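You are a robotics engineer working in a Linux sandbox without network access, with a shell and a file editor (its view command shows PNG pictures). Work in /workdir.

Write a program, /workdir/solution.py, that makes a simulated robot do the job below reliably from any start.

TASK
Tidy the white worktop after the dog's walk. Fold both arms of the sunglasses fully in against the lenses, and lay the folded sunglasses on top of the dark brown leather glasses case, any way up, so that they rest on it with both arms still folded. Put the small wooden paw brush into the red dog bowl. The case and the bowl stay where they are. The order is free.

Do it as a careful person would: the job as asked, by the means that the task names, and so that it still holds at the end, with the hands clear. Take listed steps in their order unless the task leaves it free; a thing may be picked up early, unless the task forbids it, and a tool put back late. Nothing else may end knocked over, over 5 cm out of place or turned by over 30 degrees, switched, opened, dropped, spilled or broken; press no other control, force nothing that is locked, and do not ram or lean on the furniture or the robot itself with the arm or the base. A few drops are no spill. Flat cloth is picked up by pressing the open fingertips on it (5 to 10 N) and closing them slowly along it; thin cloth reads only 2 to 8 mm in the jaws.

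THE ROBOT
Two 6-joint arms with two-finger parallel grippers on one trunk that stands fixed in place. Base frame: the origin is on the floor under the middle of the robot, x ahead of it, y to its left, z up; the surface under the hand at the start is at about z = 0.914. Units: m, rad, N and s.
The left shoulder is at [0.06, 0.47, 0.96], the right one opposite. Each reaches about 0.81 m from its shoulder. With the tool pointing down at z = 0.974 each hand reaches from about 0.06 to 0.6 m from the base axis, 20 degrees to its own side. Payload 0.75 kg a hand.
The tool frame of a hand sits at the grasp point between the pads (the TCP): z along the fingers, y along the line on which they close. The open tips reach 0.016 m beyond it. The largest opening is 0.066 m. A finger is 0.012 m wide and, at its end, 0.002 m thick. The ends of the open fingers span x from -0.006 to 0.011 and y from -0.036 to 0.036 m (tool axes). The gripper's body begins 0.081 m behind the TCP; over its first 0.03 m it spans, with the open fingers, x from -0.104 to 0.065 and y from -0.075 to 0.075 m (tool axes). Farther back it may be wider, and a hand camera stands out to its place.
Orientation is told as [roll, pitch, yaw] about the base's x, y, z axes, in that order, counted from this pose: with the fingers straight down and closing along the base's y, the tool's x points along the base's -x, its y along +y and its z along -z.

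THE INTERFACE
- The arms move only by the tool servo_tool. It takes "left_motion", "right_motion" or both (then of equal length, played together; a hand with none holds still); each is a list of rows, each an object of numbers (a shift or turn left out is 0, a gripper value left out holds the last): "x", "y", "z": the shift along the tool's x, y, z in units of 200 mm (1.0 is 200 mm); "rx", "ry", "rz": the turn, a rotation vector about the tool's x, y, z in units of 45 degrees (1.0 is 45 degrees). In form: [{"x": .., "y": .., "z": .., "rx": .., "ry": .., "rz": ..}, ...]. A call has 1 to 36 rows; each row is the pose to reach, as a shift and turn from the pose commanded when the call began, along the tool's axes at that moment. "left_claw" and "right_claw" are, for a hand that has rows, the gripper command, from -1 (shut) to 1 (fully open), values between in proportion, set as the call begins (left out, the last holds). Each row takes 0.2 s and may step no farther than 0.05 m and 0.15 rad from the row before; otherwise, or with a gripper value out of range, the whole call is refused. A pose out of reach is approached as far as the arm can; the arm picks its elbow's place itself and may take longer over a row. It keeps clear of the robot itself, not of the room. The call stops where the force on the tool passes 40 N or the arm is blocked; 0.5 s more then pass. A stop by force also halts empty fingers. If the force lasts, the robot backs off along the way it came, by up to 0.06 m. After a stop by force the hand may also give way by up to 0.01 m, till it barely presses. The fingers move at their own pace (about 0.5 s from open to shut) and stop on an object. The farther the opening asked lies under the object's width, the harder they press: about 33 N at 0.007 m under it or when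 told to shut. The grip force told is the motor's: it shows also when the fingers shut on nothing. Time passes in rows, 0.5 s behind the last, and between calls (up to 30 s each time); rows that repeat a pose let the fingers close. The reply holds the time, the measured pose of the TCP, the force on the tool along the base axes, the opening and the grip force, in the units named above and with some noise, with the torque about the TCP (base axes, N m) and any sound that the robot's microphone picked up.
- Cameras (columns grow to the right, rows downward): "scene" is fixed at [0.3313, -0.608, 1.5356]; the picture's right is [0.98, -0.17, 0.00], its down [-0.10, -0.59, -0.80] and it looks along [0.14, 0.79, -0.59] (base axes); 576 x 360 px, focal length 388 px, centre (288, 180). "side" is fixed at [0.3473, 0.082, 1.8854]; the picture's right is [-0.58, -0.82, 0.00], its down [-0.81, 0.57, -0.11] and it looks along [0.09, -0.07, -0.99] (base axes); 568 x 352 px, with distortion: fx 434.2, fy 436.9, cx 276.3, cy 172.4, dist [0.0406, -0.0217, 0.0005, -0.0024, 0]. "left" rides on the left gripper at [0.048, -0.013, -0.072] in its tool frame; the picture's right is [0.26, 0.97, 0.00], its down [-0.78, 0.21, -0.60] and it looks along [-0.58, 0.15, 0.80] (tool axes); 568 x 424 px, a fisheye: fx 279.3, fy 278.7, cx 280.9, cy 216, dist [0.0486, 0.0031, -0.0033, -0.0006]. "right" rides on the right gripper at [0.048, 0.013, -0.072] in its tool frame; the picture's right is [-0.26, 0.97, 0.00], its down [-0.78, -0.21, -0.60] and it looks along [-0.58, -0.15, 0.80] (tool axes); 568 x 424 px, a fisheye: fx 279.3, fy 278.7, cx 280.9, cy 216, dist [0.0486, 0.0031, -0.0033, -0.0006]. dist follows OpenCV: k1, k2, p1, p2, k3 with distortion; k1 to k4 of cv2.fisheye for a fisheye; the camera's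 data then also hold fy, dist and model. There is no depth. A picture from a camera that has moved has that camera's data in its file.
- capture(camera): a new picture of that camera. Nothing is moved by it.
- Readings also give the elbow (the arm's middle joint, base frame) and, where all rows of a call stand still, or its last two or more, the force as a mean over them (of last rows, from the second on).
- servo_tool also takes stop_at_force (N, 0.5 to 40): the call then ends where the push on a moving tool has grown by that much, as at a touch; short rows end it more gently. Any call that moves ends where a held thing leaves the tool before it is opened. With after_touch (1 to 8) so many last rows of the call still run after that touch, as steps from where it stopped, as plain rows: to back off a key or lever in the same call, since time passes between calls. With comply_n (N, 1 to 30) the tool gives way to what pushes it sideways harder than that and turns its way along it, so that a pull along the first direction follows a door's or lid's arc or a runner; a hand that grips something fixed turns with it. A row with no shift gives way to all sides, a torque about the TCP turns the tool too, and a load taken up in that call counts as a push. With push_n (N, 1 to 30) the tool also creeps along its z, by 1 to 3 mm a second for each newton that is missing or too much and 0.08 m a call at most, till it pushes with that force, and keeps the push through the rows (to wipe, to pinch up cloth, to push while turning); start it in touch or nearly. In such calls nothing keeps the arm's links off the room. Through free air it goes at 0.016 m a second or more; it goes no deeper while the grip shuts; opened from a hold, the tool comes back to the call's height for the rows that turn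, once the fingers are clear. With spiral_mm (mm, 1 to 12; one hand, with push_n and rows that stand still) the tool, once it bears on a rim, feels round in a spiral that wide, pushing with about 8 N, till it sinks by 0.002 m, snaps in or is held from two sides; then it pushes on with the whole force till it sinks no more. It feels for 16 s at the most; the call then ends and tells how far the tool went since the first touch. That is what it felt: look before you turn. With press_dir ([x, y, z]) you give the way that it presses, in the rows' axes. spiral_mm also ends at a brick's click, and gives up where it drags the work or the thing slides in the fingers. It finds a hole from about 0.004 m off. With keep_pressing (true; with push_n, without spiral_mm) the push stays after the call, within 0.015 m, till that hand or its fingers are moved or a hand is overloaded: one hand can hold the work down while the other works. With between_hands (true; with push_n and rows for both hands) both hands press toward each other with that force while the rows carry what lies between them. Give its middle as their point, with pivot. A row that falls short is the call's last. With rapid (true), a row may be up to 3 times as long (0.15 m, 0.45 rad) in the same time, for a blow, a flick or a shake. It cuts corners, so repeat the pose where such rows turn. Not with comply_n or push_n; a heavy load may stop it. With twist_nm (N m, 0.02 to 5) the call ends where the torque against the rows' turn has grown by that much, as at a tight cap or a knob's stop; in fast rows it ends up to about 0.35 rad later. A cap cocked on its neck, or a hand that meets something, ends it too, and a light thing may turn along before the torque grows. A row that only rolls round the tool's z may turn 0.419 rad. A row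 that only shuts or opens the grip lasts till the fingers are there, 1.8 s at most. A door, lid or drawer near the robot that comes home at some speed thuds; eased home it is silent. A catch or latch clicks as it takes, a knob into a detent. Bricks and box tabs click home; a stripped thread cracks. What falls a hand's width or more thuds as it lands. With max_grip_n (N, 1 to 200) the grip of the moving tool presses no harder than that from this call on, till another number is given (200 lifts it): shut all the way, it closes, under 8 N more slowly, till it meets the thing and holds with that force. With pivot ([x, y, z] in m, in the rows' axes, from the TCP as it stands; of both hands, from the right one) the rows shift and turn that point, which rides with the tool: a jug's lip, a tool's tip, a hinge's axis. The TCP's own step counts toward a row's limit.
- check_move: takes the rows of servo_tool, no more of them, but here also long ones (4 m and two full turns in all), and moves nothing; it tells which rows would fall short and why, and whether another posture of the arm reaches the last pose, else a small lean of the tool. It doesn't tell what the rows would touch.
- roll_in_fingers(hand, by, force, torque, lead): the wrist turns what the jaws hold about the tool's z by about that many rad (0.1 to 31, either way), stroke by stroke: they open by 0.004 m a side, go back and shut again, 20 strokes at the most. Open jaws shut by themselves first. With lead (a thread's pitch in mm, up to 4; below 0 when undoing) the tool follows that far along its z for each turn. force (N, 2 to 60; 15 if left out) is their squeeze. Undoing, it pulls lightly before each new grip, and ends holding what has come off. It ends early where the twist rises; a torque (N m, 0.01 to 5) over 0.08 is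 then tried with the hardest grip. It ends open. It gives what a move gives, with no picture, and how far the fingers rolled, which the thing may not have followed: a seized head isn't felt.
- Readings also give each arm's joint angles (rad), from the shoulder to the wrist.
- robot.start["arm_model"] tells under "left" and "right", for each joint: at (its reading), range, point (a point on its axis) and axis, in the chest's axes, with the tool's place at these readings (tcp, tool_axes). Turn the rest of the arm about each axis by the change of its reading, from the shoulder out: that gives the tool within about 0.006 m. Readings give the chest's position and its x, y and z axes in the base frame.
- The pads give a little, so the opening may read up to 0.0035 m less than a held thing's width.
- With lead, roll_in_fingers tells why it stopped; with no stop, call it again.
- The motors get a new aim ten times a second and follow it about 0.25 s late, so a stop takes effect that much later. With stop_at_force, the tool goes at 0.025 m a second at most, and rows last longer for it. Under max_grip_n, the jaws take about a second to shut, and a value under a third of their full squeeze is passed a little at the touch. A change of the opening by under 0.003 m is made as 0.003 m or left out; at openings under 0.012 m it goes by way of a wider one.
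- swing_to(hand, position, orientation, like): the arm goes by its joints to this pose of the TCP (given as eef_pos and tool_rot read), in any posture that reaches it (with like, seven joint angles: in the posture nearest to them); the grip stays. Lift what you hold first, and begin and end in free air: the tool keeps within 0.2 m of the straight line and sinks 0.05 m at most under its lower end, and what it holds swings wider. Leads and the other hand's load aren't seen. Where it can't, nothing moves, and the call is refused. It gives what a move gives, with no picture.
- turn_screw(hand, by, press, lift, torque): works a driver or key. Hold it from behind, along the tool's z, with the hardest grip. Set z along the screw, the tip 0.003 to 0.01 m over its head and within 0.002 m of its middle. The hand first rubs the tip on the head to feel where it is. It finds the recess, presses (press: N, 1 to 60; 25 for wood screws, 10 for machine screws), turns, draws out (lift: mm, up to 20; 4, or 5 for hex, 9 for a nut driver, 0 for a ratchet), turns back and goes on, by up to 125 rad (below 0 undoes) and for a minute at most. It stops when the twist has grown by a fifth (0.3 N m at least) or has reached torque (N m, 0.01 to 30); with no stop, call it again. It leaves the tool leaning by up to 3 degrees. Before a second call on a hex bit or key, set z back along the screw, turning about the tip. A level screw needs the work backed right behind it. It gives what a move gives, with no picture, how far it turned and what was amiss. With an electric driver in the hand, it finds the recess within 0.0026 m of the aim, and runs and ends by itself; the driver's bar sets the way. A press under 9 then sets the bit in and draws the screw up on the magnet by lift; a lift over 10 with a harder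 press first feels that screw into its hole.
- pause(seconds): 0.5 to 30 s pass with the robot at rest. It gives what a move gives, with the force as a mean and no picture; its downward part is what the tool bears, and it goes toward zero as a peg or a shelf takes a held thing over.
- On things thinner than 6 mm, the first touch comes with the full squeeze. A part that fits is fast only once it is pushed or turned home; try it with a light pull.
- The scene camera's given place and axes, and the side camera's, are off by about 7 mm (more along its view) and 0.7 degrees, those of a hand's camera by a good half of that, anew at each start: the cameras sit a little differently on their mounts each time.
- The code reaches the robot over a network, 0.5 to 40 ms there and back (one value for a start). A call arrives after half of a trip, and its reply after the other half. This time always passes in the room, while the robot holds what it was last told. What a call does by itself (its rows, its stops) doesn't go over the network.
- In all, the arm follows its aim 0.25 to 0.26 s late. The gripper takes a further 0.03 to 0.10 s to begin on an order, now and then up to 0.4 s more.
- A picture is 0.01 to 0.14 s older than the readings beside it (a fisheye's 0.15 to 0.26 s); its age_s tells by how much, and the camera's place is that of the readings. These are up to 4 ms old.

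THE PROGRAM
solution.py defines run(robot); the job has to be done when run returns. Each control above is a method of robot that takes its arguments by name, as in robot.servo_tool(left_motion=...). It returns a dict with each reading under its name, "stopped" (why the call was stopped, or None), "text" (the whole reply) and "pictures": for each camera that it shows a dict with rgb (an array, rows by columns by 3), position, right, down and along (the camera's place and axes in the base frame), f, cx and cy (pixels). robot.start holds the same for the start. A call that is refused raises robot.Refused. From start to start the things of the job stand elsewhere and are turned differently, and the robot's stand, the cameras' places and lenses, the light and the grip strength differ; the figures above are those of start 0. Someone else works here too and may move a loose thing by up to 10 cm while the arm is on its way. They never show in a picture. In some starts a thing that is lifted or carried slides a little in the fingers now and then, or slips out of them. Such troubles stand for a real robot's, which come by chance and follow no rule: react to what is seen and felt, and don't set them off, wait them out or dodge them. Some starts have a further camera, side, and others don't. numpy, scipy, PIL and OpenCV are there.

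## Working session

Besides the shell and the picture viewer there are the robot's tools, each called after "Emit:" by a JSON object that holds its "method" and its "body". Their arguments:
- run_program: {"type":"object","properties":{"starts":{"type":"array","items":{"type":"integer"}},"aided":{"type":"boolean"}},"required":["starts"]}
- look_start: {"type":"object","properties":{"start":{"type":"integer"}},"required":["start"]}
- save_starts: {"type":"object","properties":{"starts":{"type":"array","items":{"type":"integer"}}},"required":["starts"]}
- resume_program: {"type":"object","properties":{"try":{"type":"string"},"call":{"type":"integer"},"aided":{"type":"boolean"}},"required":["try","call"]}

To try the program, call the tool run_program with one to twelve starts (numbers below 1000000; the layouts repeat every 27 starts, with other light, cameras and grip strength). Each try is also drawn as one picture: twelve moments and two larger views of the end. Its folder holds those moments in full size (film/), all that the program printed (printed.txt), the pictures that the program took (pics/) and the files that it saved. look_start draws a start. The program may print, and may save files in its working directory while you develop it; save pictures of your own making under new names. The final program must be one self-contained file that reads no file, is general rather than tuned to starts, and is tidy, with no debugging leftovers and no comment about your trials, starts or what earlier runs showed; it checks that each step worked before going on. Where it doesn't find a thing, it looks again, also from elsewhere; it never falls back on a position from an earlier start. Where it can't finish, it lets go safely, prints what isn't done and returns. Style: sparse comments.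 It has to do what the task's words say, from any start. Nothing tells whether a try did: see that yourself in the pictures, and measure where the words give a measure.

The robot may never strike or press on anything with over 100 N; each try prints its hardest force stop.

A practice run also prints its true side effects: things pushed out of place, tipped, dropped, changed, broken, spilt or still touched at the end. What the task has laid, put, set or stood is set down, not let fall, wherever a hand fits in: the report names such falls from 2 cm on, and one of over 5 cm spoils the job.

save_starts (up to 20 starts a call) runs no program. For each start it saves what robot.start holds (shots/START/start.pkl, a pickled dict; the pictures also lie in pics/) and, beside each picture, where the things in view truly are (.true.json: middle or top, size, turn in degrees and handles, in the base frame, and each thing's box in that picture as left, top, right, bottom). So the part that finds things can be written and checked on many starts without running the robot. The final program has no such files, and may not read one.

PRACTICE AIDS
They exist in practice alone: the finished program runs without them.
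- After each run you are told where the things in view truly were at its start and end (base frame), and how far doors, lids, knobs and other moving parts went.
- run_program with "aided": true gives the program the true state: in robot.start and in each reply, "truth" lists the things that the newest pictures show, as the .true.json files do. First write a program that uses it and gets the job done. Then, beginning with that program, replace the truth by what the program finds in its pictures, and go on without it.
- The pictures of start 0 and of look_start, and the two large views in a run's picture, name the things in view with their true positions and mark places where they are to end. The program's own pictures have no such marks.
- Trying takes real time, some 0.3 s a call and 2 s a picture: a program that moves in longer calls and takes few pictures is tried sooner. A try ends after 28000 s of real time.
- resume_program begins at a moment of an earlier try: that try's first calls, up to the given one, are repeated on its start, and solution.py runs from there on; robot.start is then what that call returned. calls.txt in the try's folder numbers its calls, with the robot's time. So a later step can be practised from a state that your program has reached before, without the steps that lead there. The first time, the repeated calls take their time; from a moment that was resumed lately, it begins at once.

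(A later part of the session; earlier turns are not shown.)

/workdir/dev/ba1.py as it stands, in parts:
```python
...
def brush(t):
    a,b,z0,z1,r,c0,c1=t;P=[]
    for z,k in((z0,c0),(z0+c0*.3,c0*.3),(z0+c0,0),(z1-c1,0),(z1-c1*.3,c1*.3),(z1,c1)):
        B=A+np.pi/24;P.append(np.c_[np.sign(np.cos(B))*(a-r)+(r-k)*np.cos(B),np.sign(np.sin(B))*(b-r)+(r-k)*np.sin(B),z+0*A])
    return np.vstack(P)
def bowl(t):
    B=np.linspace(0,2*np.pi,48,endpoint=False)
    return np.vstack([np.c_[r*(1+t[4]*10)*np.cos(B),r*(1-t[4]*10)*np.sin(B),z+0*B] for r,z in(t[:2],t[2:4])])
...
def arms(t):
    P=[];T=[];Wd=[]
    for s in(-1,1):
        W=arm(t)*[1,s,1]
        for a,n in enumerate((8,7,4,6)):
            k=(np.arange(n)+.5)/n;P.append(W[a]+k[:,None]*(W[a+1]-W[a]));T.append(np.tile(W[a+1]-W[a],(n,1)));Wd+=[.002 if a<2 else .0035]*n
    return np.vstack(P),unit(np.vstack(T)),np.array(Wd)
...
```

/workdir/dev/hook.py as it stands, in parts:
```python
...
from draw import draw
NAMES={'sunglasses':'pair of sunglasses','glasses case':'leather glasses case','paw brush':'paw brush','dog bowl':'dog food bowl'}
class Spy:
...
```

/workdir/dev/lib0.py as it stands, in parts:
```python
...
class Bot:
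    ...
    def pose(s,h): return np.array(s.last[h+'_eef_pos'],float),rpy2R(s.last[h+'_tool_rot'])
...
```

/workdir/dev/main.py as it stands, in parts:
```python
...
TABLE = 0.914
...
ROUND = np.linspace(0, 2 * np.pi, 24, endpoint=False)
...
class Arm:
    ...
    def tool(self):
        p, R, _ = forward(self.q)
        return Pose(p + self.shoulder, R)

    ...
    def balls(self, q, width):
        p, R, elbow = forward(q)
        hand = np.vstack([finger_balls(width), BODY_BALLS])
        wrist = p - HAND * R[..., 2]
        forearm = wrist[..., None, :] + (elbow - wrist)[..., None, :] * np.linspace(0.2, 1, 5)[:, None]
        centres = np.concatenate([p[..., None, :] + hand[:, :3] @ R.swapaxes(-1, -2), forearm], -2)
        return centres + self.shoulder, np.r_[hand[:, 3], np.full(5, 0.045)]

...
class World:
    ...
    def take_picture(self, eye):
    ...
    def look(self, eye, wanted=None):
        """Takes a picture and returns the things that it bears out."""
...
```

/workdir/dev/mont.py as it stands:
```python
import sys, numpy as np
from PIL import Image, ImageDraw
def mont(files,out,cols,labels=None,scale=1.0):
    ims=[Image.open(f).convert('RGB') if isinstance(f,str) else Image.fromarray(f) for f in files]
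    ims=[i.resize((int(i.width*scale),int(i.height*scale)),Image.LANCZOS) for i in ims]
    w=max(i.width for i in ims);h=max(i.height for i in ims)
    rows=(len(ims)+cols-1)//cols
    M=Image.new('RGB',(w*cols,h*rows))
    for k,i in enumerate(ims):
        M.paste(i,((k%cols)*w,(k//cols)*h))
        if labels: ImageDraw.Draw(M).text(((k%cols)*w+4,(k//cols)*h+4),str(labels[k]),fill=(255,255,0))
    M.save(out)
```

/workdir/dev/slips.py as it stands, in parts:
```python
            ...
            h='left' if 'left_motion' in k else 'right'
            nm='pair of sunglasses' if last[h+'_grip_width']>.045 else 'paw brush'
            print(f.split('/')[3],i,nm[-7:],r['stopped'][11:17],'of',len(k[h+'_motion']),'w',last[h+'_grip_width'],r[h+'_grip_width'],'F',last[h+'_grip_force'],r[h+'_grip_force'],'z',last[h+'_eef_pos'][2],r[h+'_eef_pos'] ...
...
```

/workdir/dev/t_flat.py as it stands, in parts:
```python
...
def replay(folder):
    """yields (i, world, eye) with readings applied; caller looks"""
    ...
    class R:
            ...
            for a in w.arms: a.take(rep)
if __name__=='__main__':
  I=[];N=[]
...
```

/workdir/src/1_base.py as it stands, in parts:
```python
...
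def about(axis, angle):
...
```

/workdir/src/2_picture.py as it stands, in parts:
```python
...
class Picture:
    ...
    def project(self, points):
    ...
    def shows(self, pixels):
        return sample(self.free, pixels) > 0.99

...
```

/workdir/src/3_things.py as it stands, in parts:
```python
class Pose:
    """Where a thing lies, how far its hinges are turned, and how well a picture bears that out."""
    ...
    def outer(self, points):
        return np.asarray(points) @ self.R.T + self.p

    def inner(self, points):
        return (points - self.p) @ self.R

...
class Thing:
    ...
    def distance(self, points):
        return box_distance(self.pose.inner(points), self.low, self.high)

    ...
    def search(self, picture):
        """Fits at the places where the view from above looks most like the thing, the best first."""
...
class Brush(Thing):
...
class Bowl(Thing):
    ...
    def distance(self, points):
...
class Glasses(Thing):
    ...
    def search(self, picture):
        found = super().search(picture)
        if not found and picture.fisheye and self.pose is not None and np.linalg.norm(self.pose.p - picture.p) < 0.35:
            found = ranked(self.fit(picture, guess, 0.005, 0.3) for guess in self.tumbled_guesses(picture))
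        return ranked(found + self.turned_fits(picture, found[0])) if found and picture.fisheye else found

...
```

View /workdir/dev/a.png

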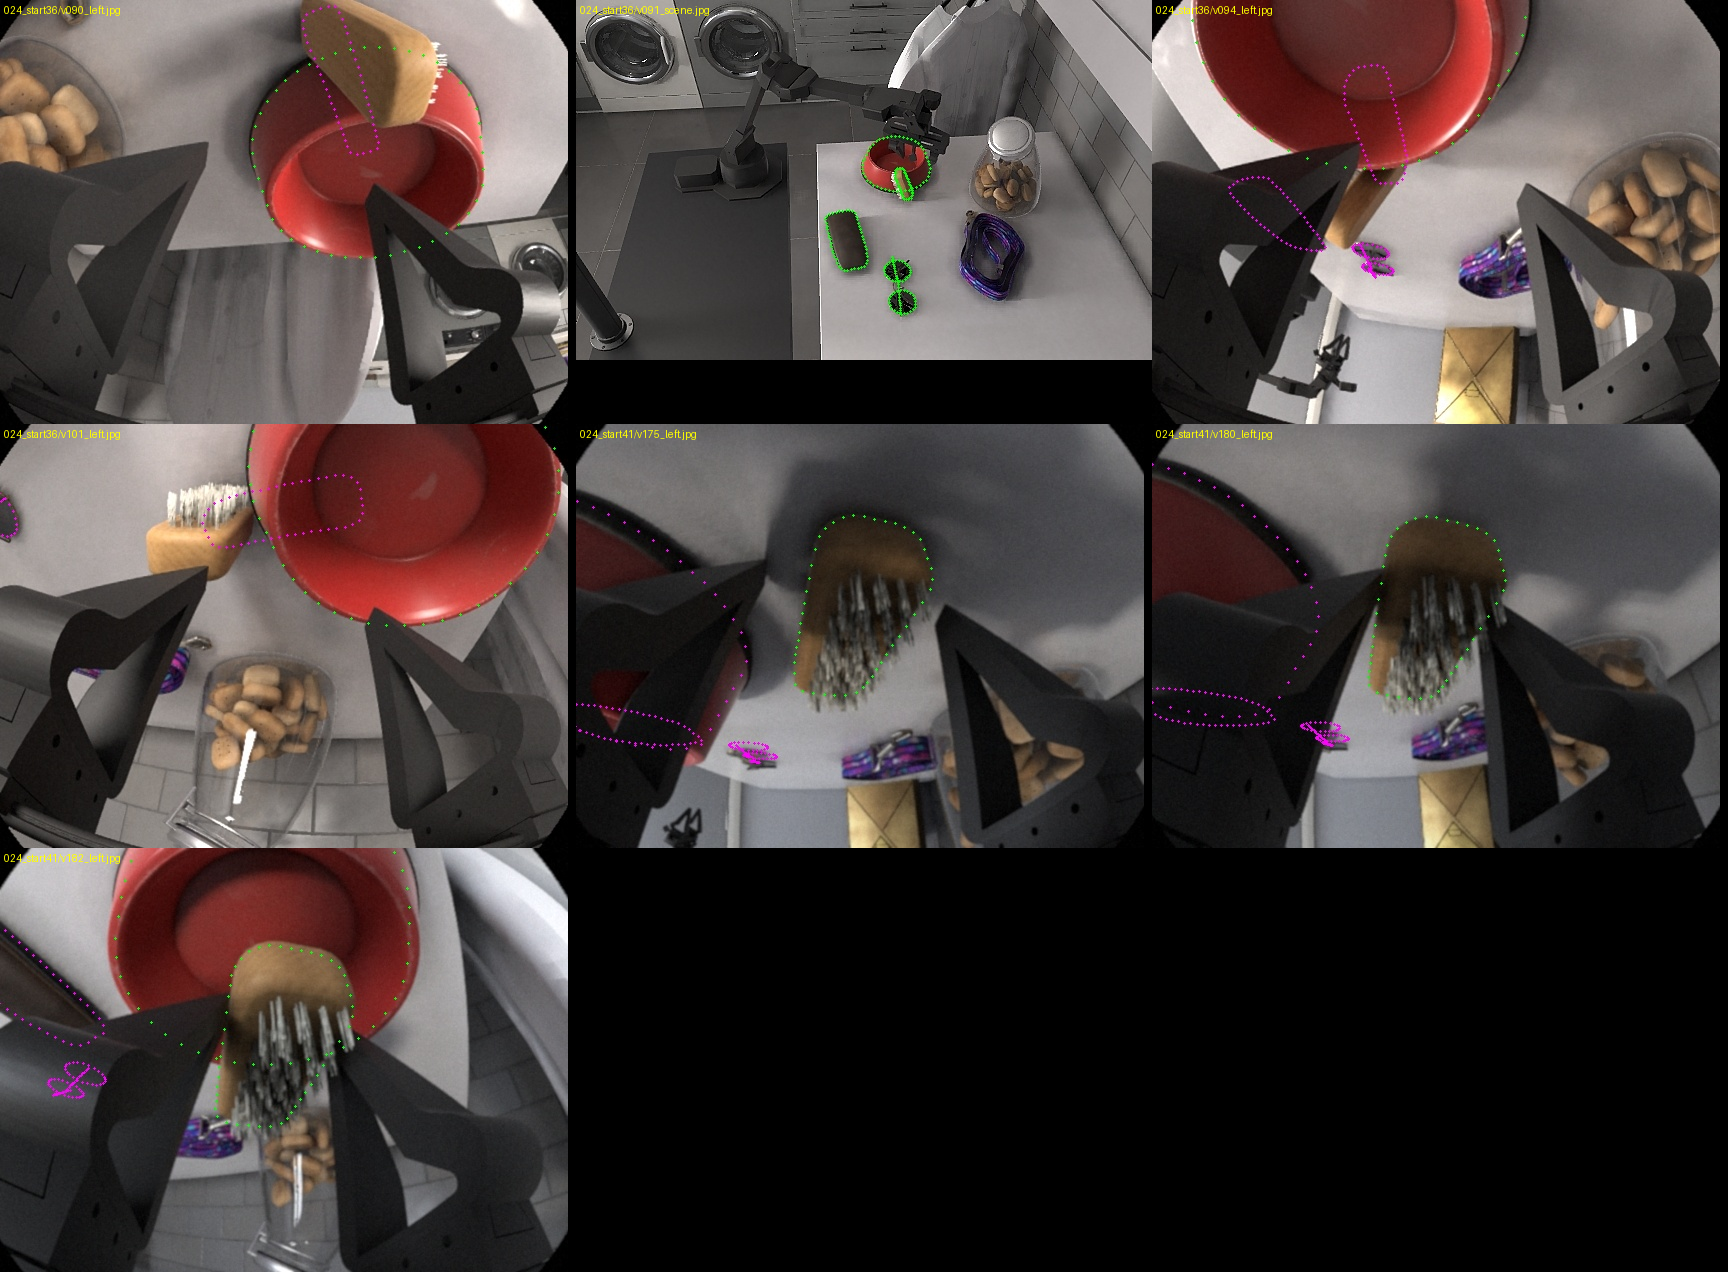

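```bash
cd /workdir && cat > /tmp/t1.py <<'EOF'
import sys;sys.path.insert(0,'dev')
from t_flat import *
for i,w,e in replay('024_start41'):
    w.look(e,w.brush if i>120 else None)
    if i==175:
        a=w.arms[1];c,r=a.balls(a.q,a.width)
        print(a.tool.p,a.tool.R.round(2),w.brush.pose.p,w.T['paw brush']['centre'],w.bowl.pose.p)
        print('bowl',((w.bowl.distance(c)-r)*1e3).round());print('table',((c[:,2]-TABLE-r)*1e3).round());print('brush',((w.brush.distance(c)-r)*1e3).round())
        rim=w.bowl.pose.p+np.c_[.073*np.cos(ROUND),.073*np.sin(ROUND),0*ROUND+.056]
        print((a.tool.inner(rim)*1e3).round()[::2].tolist())
        break
EOF
python3 /tmp/t1.py; cat dev/slips.py; python3 dev/slips.py 10 | cut -c1-200 | tail -20
```

```text
[0.62467079 0.2976981  0.93682833] [[ 0.18  0.98  0.1 ]
 [ 0.93 -0.14 -0.33]
 [-0.31  0.15 -0.94]] [0.62321612 0.27521554 0.91399658] [0.625, 0.28, 0.931] [0.4847033  0.2566909  0.91381351]
bowl [ 79.  80.  80.  82.  81.  83.  83.  85.  87.  90.  90.  96.  91.  96.
  16.  18.  16.  19.  16.  20.  16.  20.  14.  20.  13.  21.  10.  19.
  27.  53.  77.  61.  78.  59.  83.  80. 124. 121. 122. 132. 152. 167.]
table [ 12.  10.  16.  13.  20.  17.  27.  24.  37.  33.  50.  45.  68.  63.
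   2.  -0.   5.   3.  10.   7.  16.  12.  25.  21.  37.  32.  53.  48.
  72.  79.  87.  57.  61. 107. 134. 114. 161. 168. 170. 173. 175. 177.]
brush [ 15.  15.  14.  14.  13.  14.  12.  13.  14.  13.  23.  19.  38.  34.
  15.  14.  15.  15.  16.  16.  17.  17.  20.  19.  26.  24.  39.  35.
  52.  46.  54.  40.  43.  73. 100.  82. 131. 152. 184. 225. 273. 324.]
[[-61.0, -55.0, -24.0], [-28.0, -70.0, -37.0], [-8.0, -99.0, -48.0], [-5.0, -137.0, -55.0], [-21.0, -171.0, -55.0], [-51.0, -193.0, -49.0], [-87.0, -198.0, -38.0], [-119.0, -183.0, -25.0], [-139.0, -153.0, -14.0], [-142.0, -116.0, -7.0], [-126.0, -82.0, -7.0], [-96.0, -59.0, -13.0]]
import sys,pickle,glob,numpy as np
for f in sorted(glob.glob('/workdir/runs/*/full.txt')):
    if int(f.split('/')[3][:3])<int(sys.argv[1]) or 'left the tool' not in open(f).read(): continue
    try: L=pickle.load(open(f.replace('full.txt','log.pkl'),'rb'))
    except Exception as e: print(f,'no log');continue
    T={};last=None
    for i,(n,k,r) in enumerate(L):
        old=dict(T)
        for t in r.get('truth',[]) or []: T[t['name']]=t
        if r.get('stopped') and 'left the tool' in r['stopped']:
            h='left' if 'left_motion' in k else 'right'
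            nm='pair of sunglasses' if last[h+'_grip_width']>.045 else 'paw brush'
            print(f.split('/')[3],i,nm[-7:],r['stopped'][11:17],'of',len(k[h+'_motion']),'w',last[h+'_grip_width'],r[h+'_grip_width'],'F',last[h+'_grip_force'],r[h+'_grip_force'],'z',last[h+'_eef_pos'][2],r[h+'_eef_pos'][2],'dt',round(r['time_s']-last['time_s'],1),old[nm]['centre'],T[nm]['centre'],T[nm]['tilt'])
        if 'left_eef_pos' in r: last=r
013_start9 79 glasses row 12 of 22 w 0.0583 0.0 F 31.1 24.5 z 0.9573 0.9979 dt 3.4 [0.424, -0.014, 0.939] [0.361, 0.031, 0.935] 104
017_start10 129 glasses row 14 of 29 w 0.0584 0.0 F 32.8 26.0 z 0.945 1.0064 dt 4.0 [0.481, -0.101, 0.932] [0.452, -0.025, 0.917] 89
017_start16 51 w brush row 6  of 7 w 0.0371 0.0 F 21.3 16.0 z 0.9449 0.962 dt 2.1 [0.553, 0.051, 0.931] [0.57, 0.047, 0.931] 0
017_start18 46 w brush row 5  of 36 w 0.035 0.0 F 28.1 20.6 z 0.9593 0.9929 dt 2.3 [0.576, -0.002, 0.946] [0.581, 0.012, 0.931] 0
017_start18 255 glasses row 27 of 29 w 0.0585 0.0 F 28.3 22.1 z 1.0194 1.0028 dt 6.0 [0.287, 0.047, 1.001] [0.46, 0.057, 0.936] 80
018_start16 53 w brush row 1  of 31 w 0.0279 0.0 F 0.2 16.5 z 0.96 0.9645 dt 0.8 [0.554, 0.044, 0.931] [0.565, 0.04, 0.931] 0
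020_start12 112 glasses row 17 of 20 w 0.0588 0.0 F 24.1 18.6 z 0.9481 1.0015 dt 4.7 [0.48, -0.035, 0.932] [0.427, 0.038, 0.917] 89
020_start14 63 glasses row 6  of 6 w 0.0579 0.0 F 28.7 20.0 z 0.9356 0.957 dt 1.9 [0.512, -0.122, 0.917] [0.512, -0.123, 0.917] 89
020_start14 84 glasses row 5  of 6 w 0.057 0.0 F 27.9 20.3 z 0.9359 0.9559 dt 2.0 [0.515, -0.12, 0.917] [0.514, -0.121, 0.917] 89
020_start25 43 w brush row 5  of 15 w 0.0351 0.0 F 27.0 20.7 z 0.961 1.0122 dt 2.1 [0.414, 0.133, 0.95] [0.413, 0.13, 0.931] 0
020_start25 143 glasses row 5  of 6 w 0.0571 0.0 F 27.2 20.9 z 0.9295 0.9504 dt 2.0 [0.383, 0.101, 0.917] [0.384, 0.1, 0.917] 89
020_start49 42 w brush row 4  of 20 w 0.0354 0.0 F 32.7 24.0 z 0.9627 1.0133 dt 1.9 [0.502, -0.072, 0.948] [0.499, -0.078, 0.931] 0
020_start8 66 glasses row 6  of 16 w 0.0584 0.0 F 33.6 23.9 z 0.9523 0.991 dt 1.9 [0.408, -0.222, 0.939] [0.414, -0.214, 0.917] 89
023_start27 268 glasses row 9  of 14 w 0.0586 0.0 F 32.3 25.4 z 0.9489 0.9799 dt 2.8 [0.444, -0.066, 0.935] [0.438, -0.087, 0.917] 89
023_start33 86 glasses row 10 of 18 w 0.0567 0.0 F 32.9 25.6 z 0.9457 0.9758 dt 3.1 [0.479, -0.081, 0.935] [0.475, -0.068, 0.917] 89
```

```bash
cd /workdir && cat src/2_picture.py && ls runs/*/log.pkl | tail -40 | tr '\n' ' '; cat > dev/c_brush.py <<'EOF'
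"""caches pictures of the brush at rest in odd poses"""
import sys,glob;sys.path.insert(0,'dev')
from t_flat import *
from multiprocessing import Pool
def one(f):
    out=[]
    try:
      for i,w,e in replay(f):
        T=w.T['paw brush'];pic=w.take_picture(e);w.look(e)
        c=np.array(T['centre'])
        if all(a.width>.05 or a.width<.005 for a in w.arms) and pic.shows(pic.project(c[None]))[0] and np.linalg.norm(c[:2]-w.T['dog food bowl']['centre'][:2])>.05:
            if (T['tilt']>5 or i%4==0) and (pic.fisheye and np.linalg.norm(c-pic.p)<.3 or i%3==0):
                pic.cues={'tan':pic.cues['tan']};out.append((f,i,pic,c,T['yaw'],T['tilt']))
    except Exception as x: print(f,x)
    return out
if __name__=='__main__':
    F=[f.split('/')[1] for f in sorted(glob.glob('runs/02[034]*/log.pkl'))]
    R=sum(Pool(2).map(one,F,1),[])
    pickle.dump(R,open('/tmp/brush.pkl','wb'));print(len(R))
EOF
(timeout 3000 python3 dev/c_brush.py > /tmp/c_brush.txt 2>&1 &)
```

```text
def sample(image, pixels):
    pixels = np.asarray(pixels, np.float32)
    flat = pixels.reshape(len(pixels), -1, 2)
    out = cv2.remap(image, flat[..., 0], flat[..., 1], cv2.INTER_LINEAR)
    return out.reshape(pixels.shape[:-1])


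class Picture:
    """A picture, its camera and the colour cues that tell the things from the worktop."""

    def __init__(self, data):
        self.rgb = np.asarray(data["rgb"])
        self.p = np.array(data["position"], float)
        u, _, v = np.linalg.svd(np.array([data["right"], data["down"], data["along"]], float).T)
        self.R = u @ v
        self.focal = np.array([data["f"], data.get("fy", data["f"])])
        self.centre = np.array([data["cx"], data["cy"]])
        self.fisheye = data.get("model") == "fisheye"
        self.dist = np.r_[np.array(data.get("dist", []), float), np.zeros(5)][:5]
        rows, columns = np.indices(self.rgb.shape[:2])
        self.free = np.zeros(rows.shape, np.float32)
        self.free[3:-3, 3:-3] = 1
        if self.fisheye:
            self.free[np.hypot(columns - self.centre[0], rows - self.centre[1]) > 1.125 * self.focal[0]] = 0
        self.cues = self.colour_cues()

    def colour_cues(self):
        rgb = cv2.GaussianBlur(self.rgb.astype(np.float32), (0, 0), 0.7)
        spread = np.tan(np.linspace(-0.9, 0.9, 120))
        rays = np.dstack(np.meshgrid(spread, spread, 1.0)) @ self.R.T
        ground = self.p + rays * (TABLE - self.p[2]) / np.minimum(rays[..., 2:], -1e-6)
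        pixels = self.project(self.p + rays)
        on_worktop = self.shows(pixels) & (abs(ground[..., 0] - 0.5) < 0.2) & (abs(ground[..., 1]) < 0.44)
        if self.fisheye:
            on_worktop &= pixels[..., 1] < self.centre[1]
        colours = np.dstack([sample(c, pixels) for c in cv2.split(rgb)])[on_worktop]
        colours = colours[colours.min(1) > 0.65 * colours.max(1)]
        if len(colours) < 100:
            colours = rgb[::4, ::4].reshape(-1, 3)
        grey = colours.min(1)
        low, high = np.percentile(grey, [80, 96])
        white = np.maximum(np.median(colours[(grey >= low) & (grey <= high)], 0), 10)
        r, g, b = cv2.split(rgb / white)
        light = (r + g + b) / 3
        dark = 1 - np.sqrt(np.minimum(np.maximum(r, light), 0.9) / 0.9)
        warmth = (r - b) / (light + 0.1)
        return {
            "light": light,
            "colour": (np.maximum(np.maximum(r, g), b) - np.minimum(np.minimum(r, g), b)) / (light + 0.3),
            "dark": dark,
            "brown": np.minimum(0.5 * dark + 2 * np.minimum(warmth, 0.22), 2.5 * dark) * np.clip(3.5 - 5 * warmth, 0, 1),
            "tan": np.clip(2.2 * np.minimum(g - b, 2 * (r - g) + 0.1) / (light + 0.3), 0, 1),
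            "red": np.clip(2 * (r - 1.4 * np.maximum(g, b)) / (r + 0.3), 0, 1),
        }

    def project(self, points):
        x, y, z = np.moveaxis((np.asarray(points) - self.p) @ self.R, -1, 0)
        if self.fisheye:
            radius = np.hypot(x, y) + 1e-12
            angle = np.minimum(np.arctan2(radius, z), 1.5)
            scale = angle * np.polyval(np.r_[self.dist[3::-1], 1], angle ** 2) / radius
            return np.stack([x * scale, y * scale], -1) * self.focal + self.centre
        z = np.maximum(z, np.hypot(x, y) / 1.3 + 1e-9)
        x, y = x / z, y / z
        k1, k2, p1, p2, k3 = self.dist
        r2 = x * x + y * y
        scale = np.polyval([k3, k2, k1, 1], r2)
        return np.stack([x * scale + 2 * p1 * x * y + p2 * (r2 + 2 * x * x),
                         y * scale + 2 * p2 * x * y + p1 * (r2 + 2 * y * y)], -1) * self.focal + self.centre

    def hide(self, cloud):
        if (unit(cloud - self.p) @ self.R[:, 2]).max() < 0.4:
            return
        outline = self.project(silhouette(cloud, self.p, 96)[0]).round().astype(np.int32)
        cv2.fillPoly(self.free, [outline], 0)
        cv2.polylines(self.free, [outline], True, 0, 9)

    def shows(self, pixels):
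        return sample(self.free, pixels) > 0.99

    def from_above(self, cue, height):
        pixels = self.project(np.dstack([GRID, np.full(GRID.shape[:2], TABLE + height)]))
        return sample(self.cues[cue], pixels), self.shows(pixels)

    def normals(self, points, ways):
        pixels = self.project(points)
        way = unit(self.project(points + 1e-4 * ways) - pixels)
        return pixels, way[:, ::-1] * [1, -1]

    def seek(self, cue, pixels, normals, reach, widths=None):
        """Offset and strength of the best edge (with widths: thin line) along each normal."""
        steps = np.arange(-reach - 7, reach + 7.1, 0.5)
        line = pixels[:, None] + steps[None, :, None] * normals[:, None]
        aside = (normals[:, ::-1] * [-1, 1])[:, None]
        cut = sum(sample(self.cues[cue], line + k * aside) for k in (-1, 0, 1)) / 3
        i = np.arange(14, len(steps) - 14)
        rows = np.arange(len(pixels))[:, None]
        if widths is None:
            answer = (cut[:, i - 2] + cut[:, i - 3] - cut[:, i + 2] - cut[:, i + 3]) / 2
        else:
            k = np.clip(np.round(widths + 3), 3, 14).astype(int)[:, None]
            middle = (cut[rows, i - k // 3] + cut[:, i] + cut[rows, i + k // 3]) / 3
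            one, other = cut[rows, i - k], cut[rows, i + k]
            answer = middle - (one + other) / 2 - 0.3 * abs(one - other)
        best = np.argmax(answer * (1 - 0.3 * (steps[i] / reach) ** 2), 1).clip(1, len(i) - 2)
        before, peak, after = (answer[rows[:, 0], best + k] for k in (-1, 0, 1))
        offset = steps[i][best] + 0.25 * np.clip((before - after) / np.minimum(before + after - 2 * peak, -1e-6), -2, 2)
        return offset, peak * (self.shows(pixels) & self.shows(pixels + offset[:, None] * normals))

    def slopes(self, points, normals, motions):
        """How far each point moves along its normal in the picture for each of the motions."""
        moved = self.project(points + 1e-5 * motions) - self.project(points)
        return (moved * normals).sum(-1).T / 1e-5


def rigid_motions(arms):
    return np.array([np.broadcast_to(e, arms.shape) for e in np.eye(3)] + [np.cross(e, arms) for e in np.eye(3)])
runs/017_start17/log.pkl runs/017_start18/log.pkl runs/017_start21/log.pkl runs/017_start4/log.pkl runs/017_start9/log.pkl runs/018_start10/log.pkl runs/018_start15/log.pkl runs/018_start16/log.pkl runs/018_start18/log.pkl runs/018_start20/log.pkl runs/018_start22/log.pkl runs/018_start23/log.pkl runs/018_start26/log.pkl runs/020_start12/log.pkl runs/020_start14/log.pkl runs/020_start25/log.pkl runs/020_start3/log.pkl runs/020_start37/log.pkl runs/020_start47/log.pkl runs/020_start49/log.pkl runs/020_start8/log.pkl runs/021_start10/log.pkl runs/021_start12/log.pkl runs/021_start14/log.pkl runs/021_start18/log.pkl runs/021_start23/log.pkl runs/023_start27/log.pkl runs/023_start28/log.pkl runs/023_start33/log.pkl runs/023_start34/log.pkl runs/023_start38/log.pkl runs/023_start41/log.pkl runs/023_start44/log.pkl runs/023_start53/log.pkl runs/024_start30/log.pkl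 runs/024_start33/log.pkl runs/024_start36/log.pkl runs/024_start41/log.pkl runs/024_start42/log.pkl runs/024_start51/log.pkl 
```

```bash
cd /workdir && cp -r src old/src6 && cat > dev/t_brush.py <<'EOF'
import sys,time;sys.path.insert(0,'dev')
from t_flat import *
from multiprocessing import Pool
R=pickle.load(open('/tmp/brush.pkl','rb'))
def one(k):
    f,i,pic,c,yaw,tilt=R[k];b=Brush()
    rng=np.random.default_rng(k)
    b.pose=Pose(np.r_[c[:2]+rng.normal(0,.02,2),TABLE],about(2,rng.uniform(0,6)))
    t=time.time();F=[x for x in b.search(pic) if x.seen>.6];t=time.time()-t
    if not F: return 'none',t,''
    p=F[0];e=p.outer(b.hull.mean(0))-c;ti=np.degrees(np.arccos(p.R[2,2].clip(-1,1)))
    ok=abs(ti-tilt)<30 and np.linalg.norm(e)<(.011 if pic.fisheye else .02)
    return 'ok' if ok else 'near' if np.linalg.norm(e)<.03 else 'far',t,f'{(e*1e3).round()} t{ti:.0f} seen {p.seen:.2f} s{p.support:.2f} c{p.contrast:.2f}'
if __name__=='__main__':
    O=Pool(2).map(one,range(len(R)),4);C=collections.defaultdict(collections.Counter)
    for r,o in zip(R,O):
        kind='odd' if r[3][2]>.936 else 't0' if r[5]<10 else 't180' if r[5]>170 else 'side'
        C[r[2].fisheye,kind][o[0]]+=1
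        if o[0]!='ok' and r[2].fisheye and kind in sys.argv[1:]: print(r[0],r[1],r[3],r[5],o[0],o[2])
    for k in sorted(C): print(k,dict(C[k]))
    print('time',np.mean([o[1] for o in O]),max(o[1] for o in O))
EOF
sleep 420; cat /tmp/c_brush.txt; ls -la /tmp/brush.pkl
```

```text
329
-rw-r--r-- 1 agent agent 859499666 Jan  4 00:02 /tmp/brush.pkl
```

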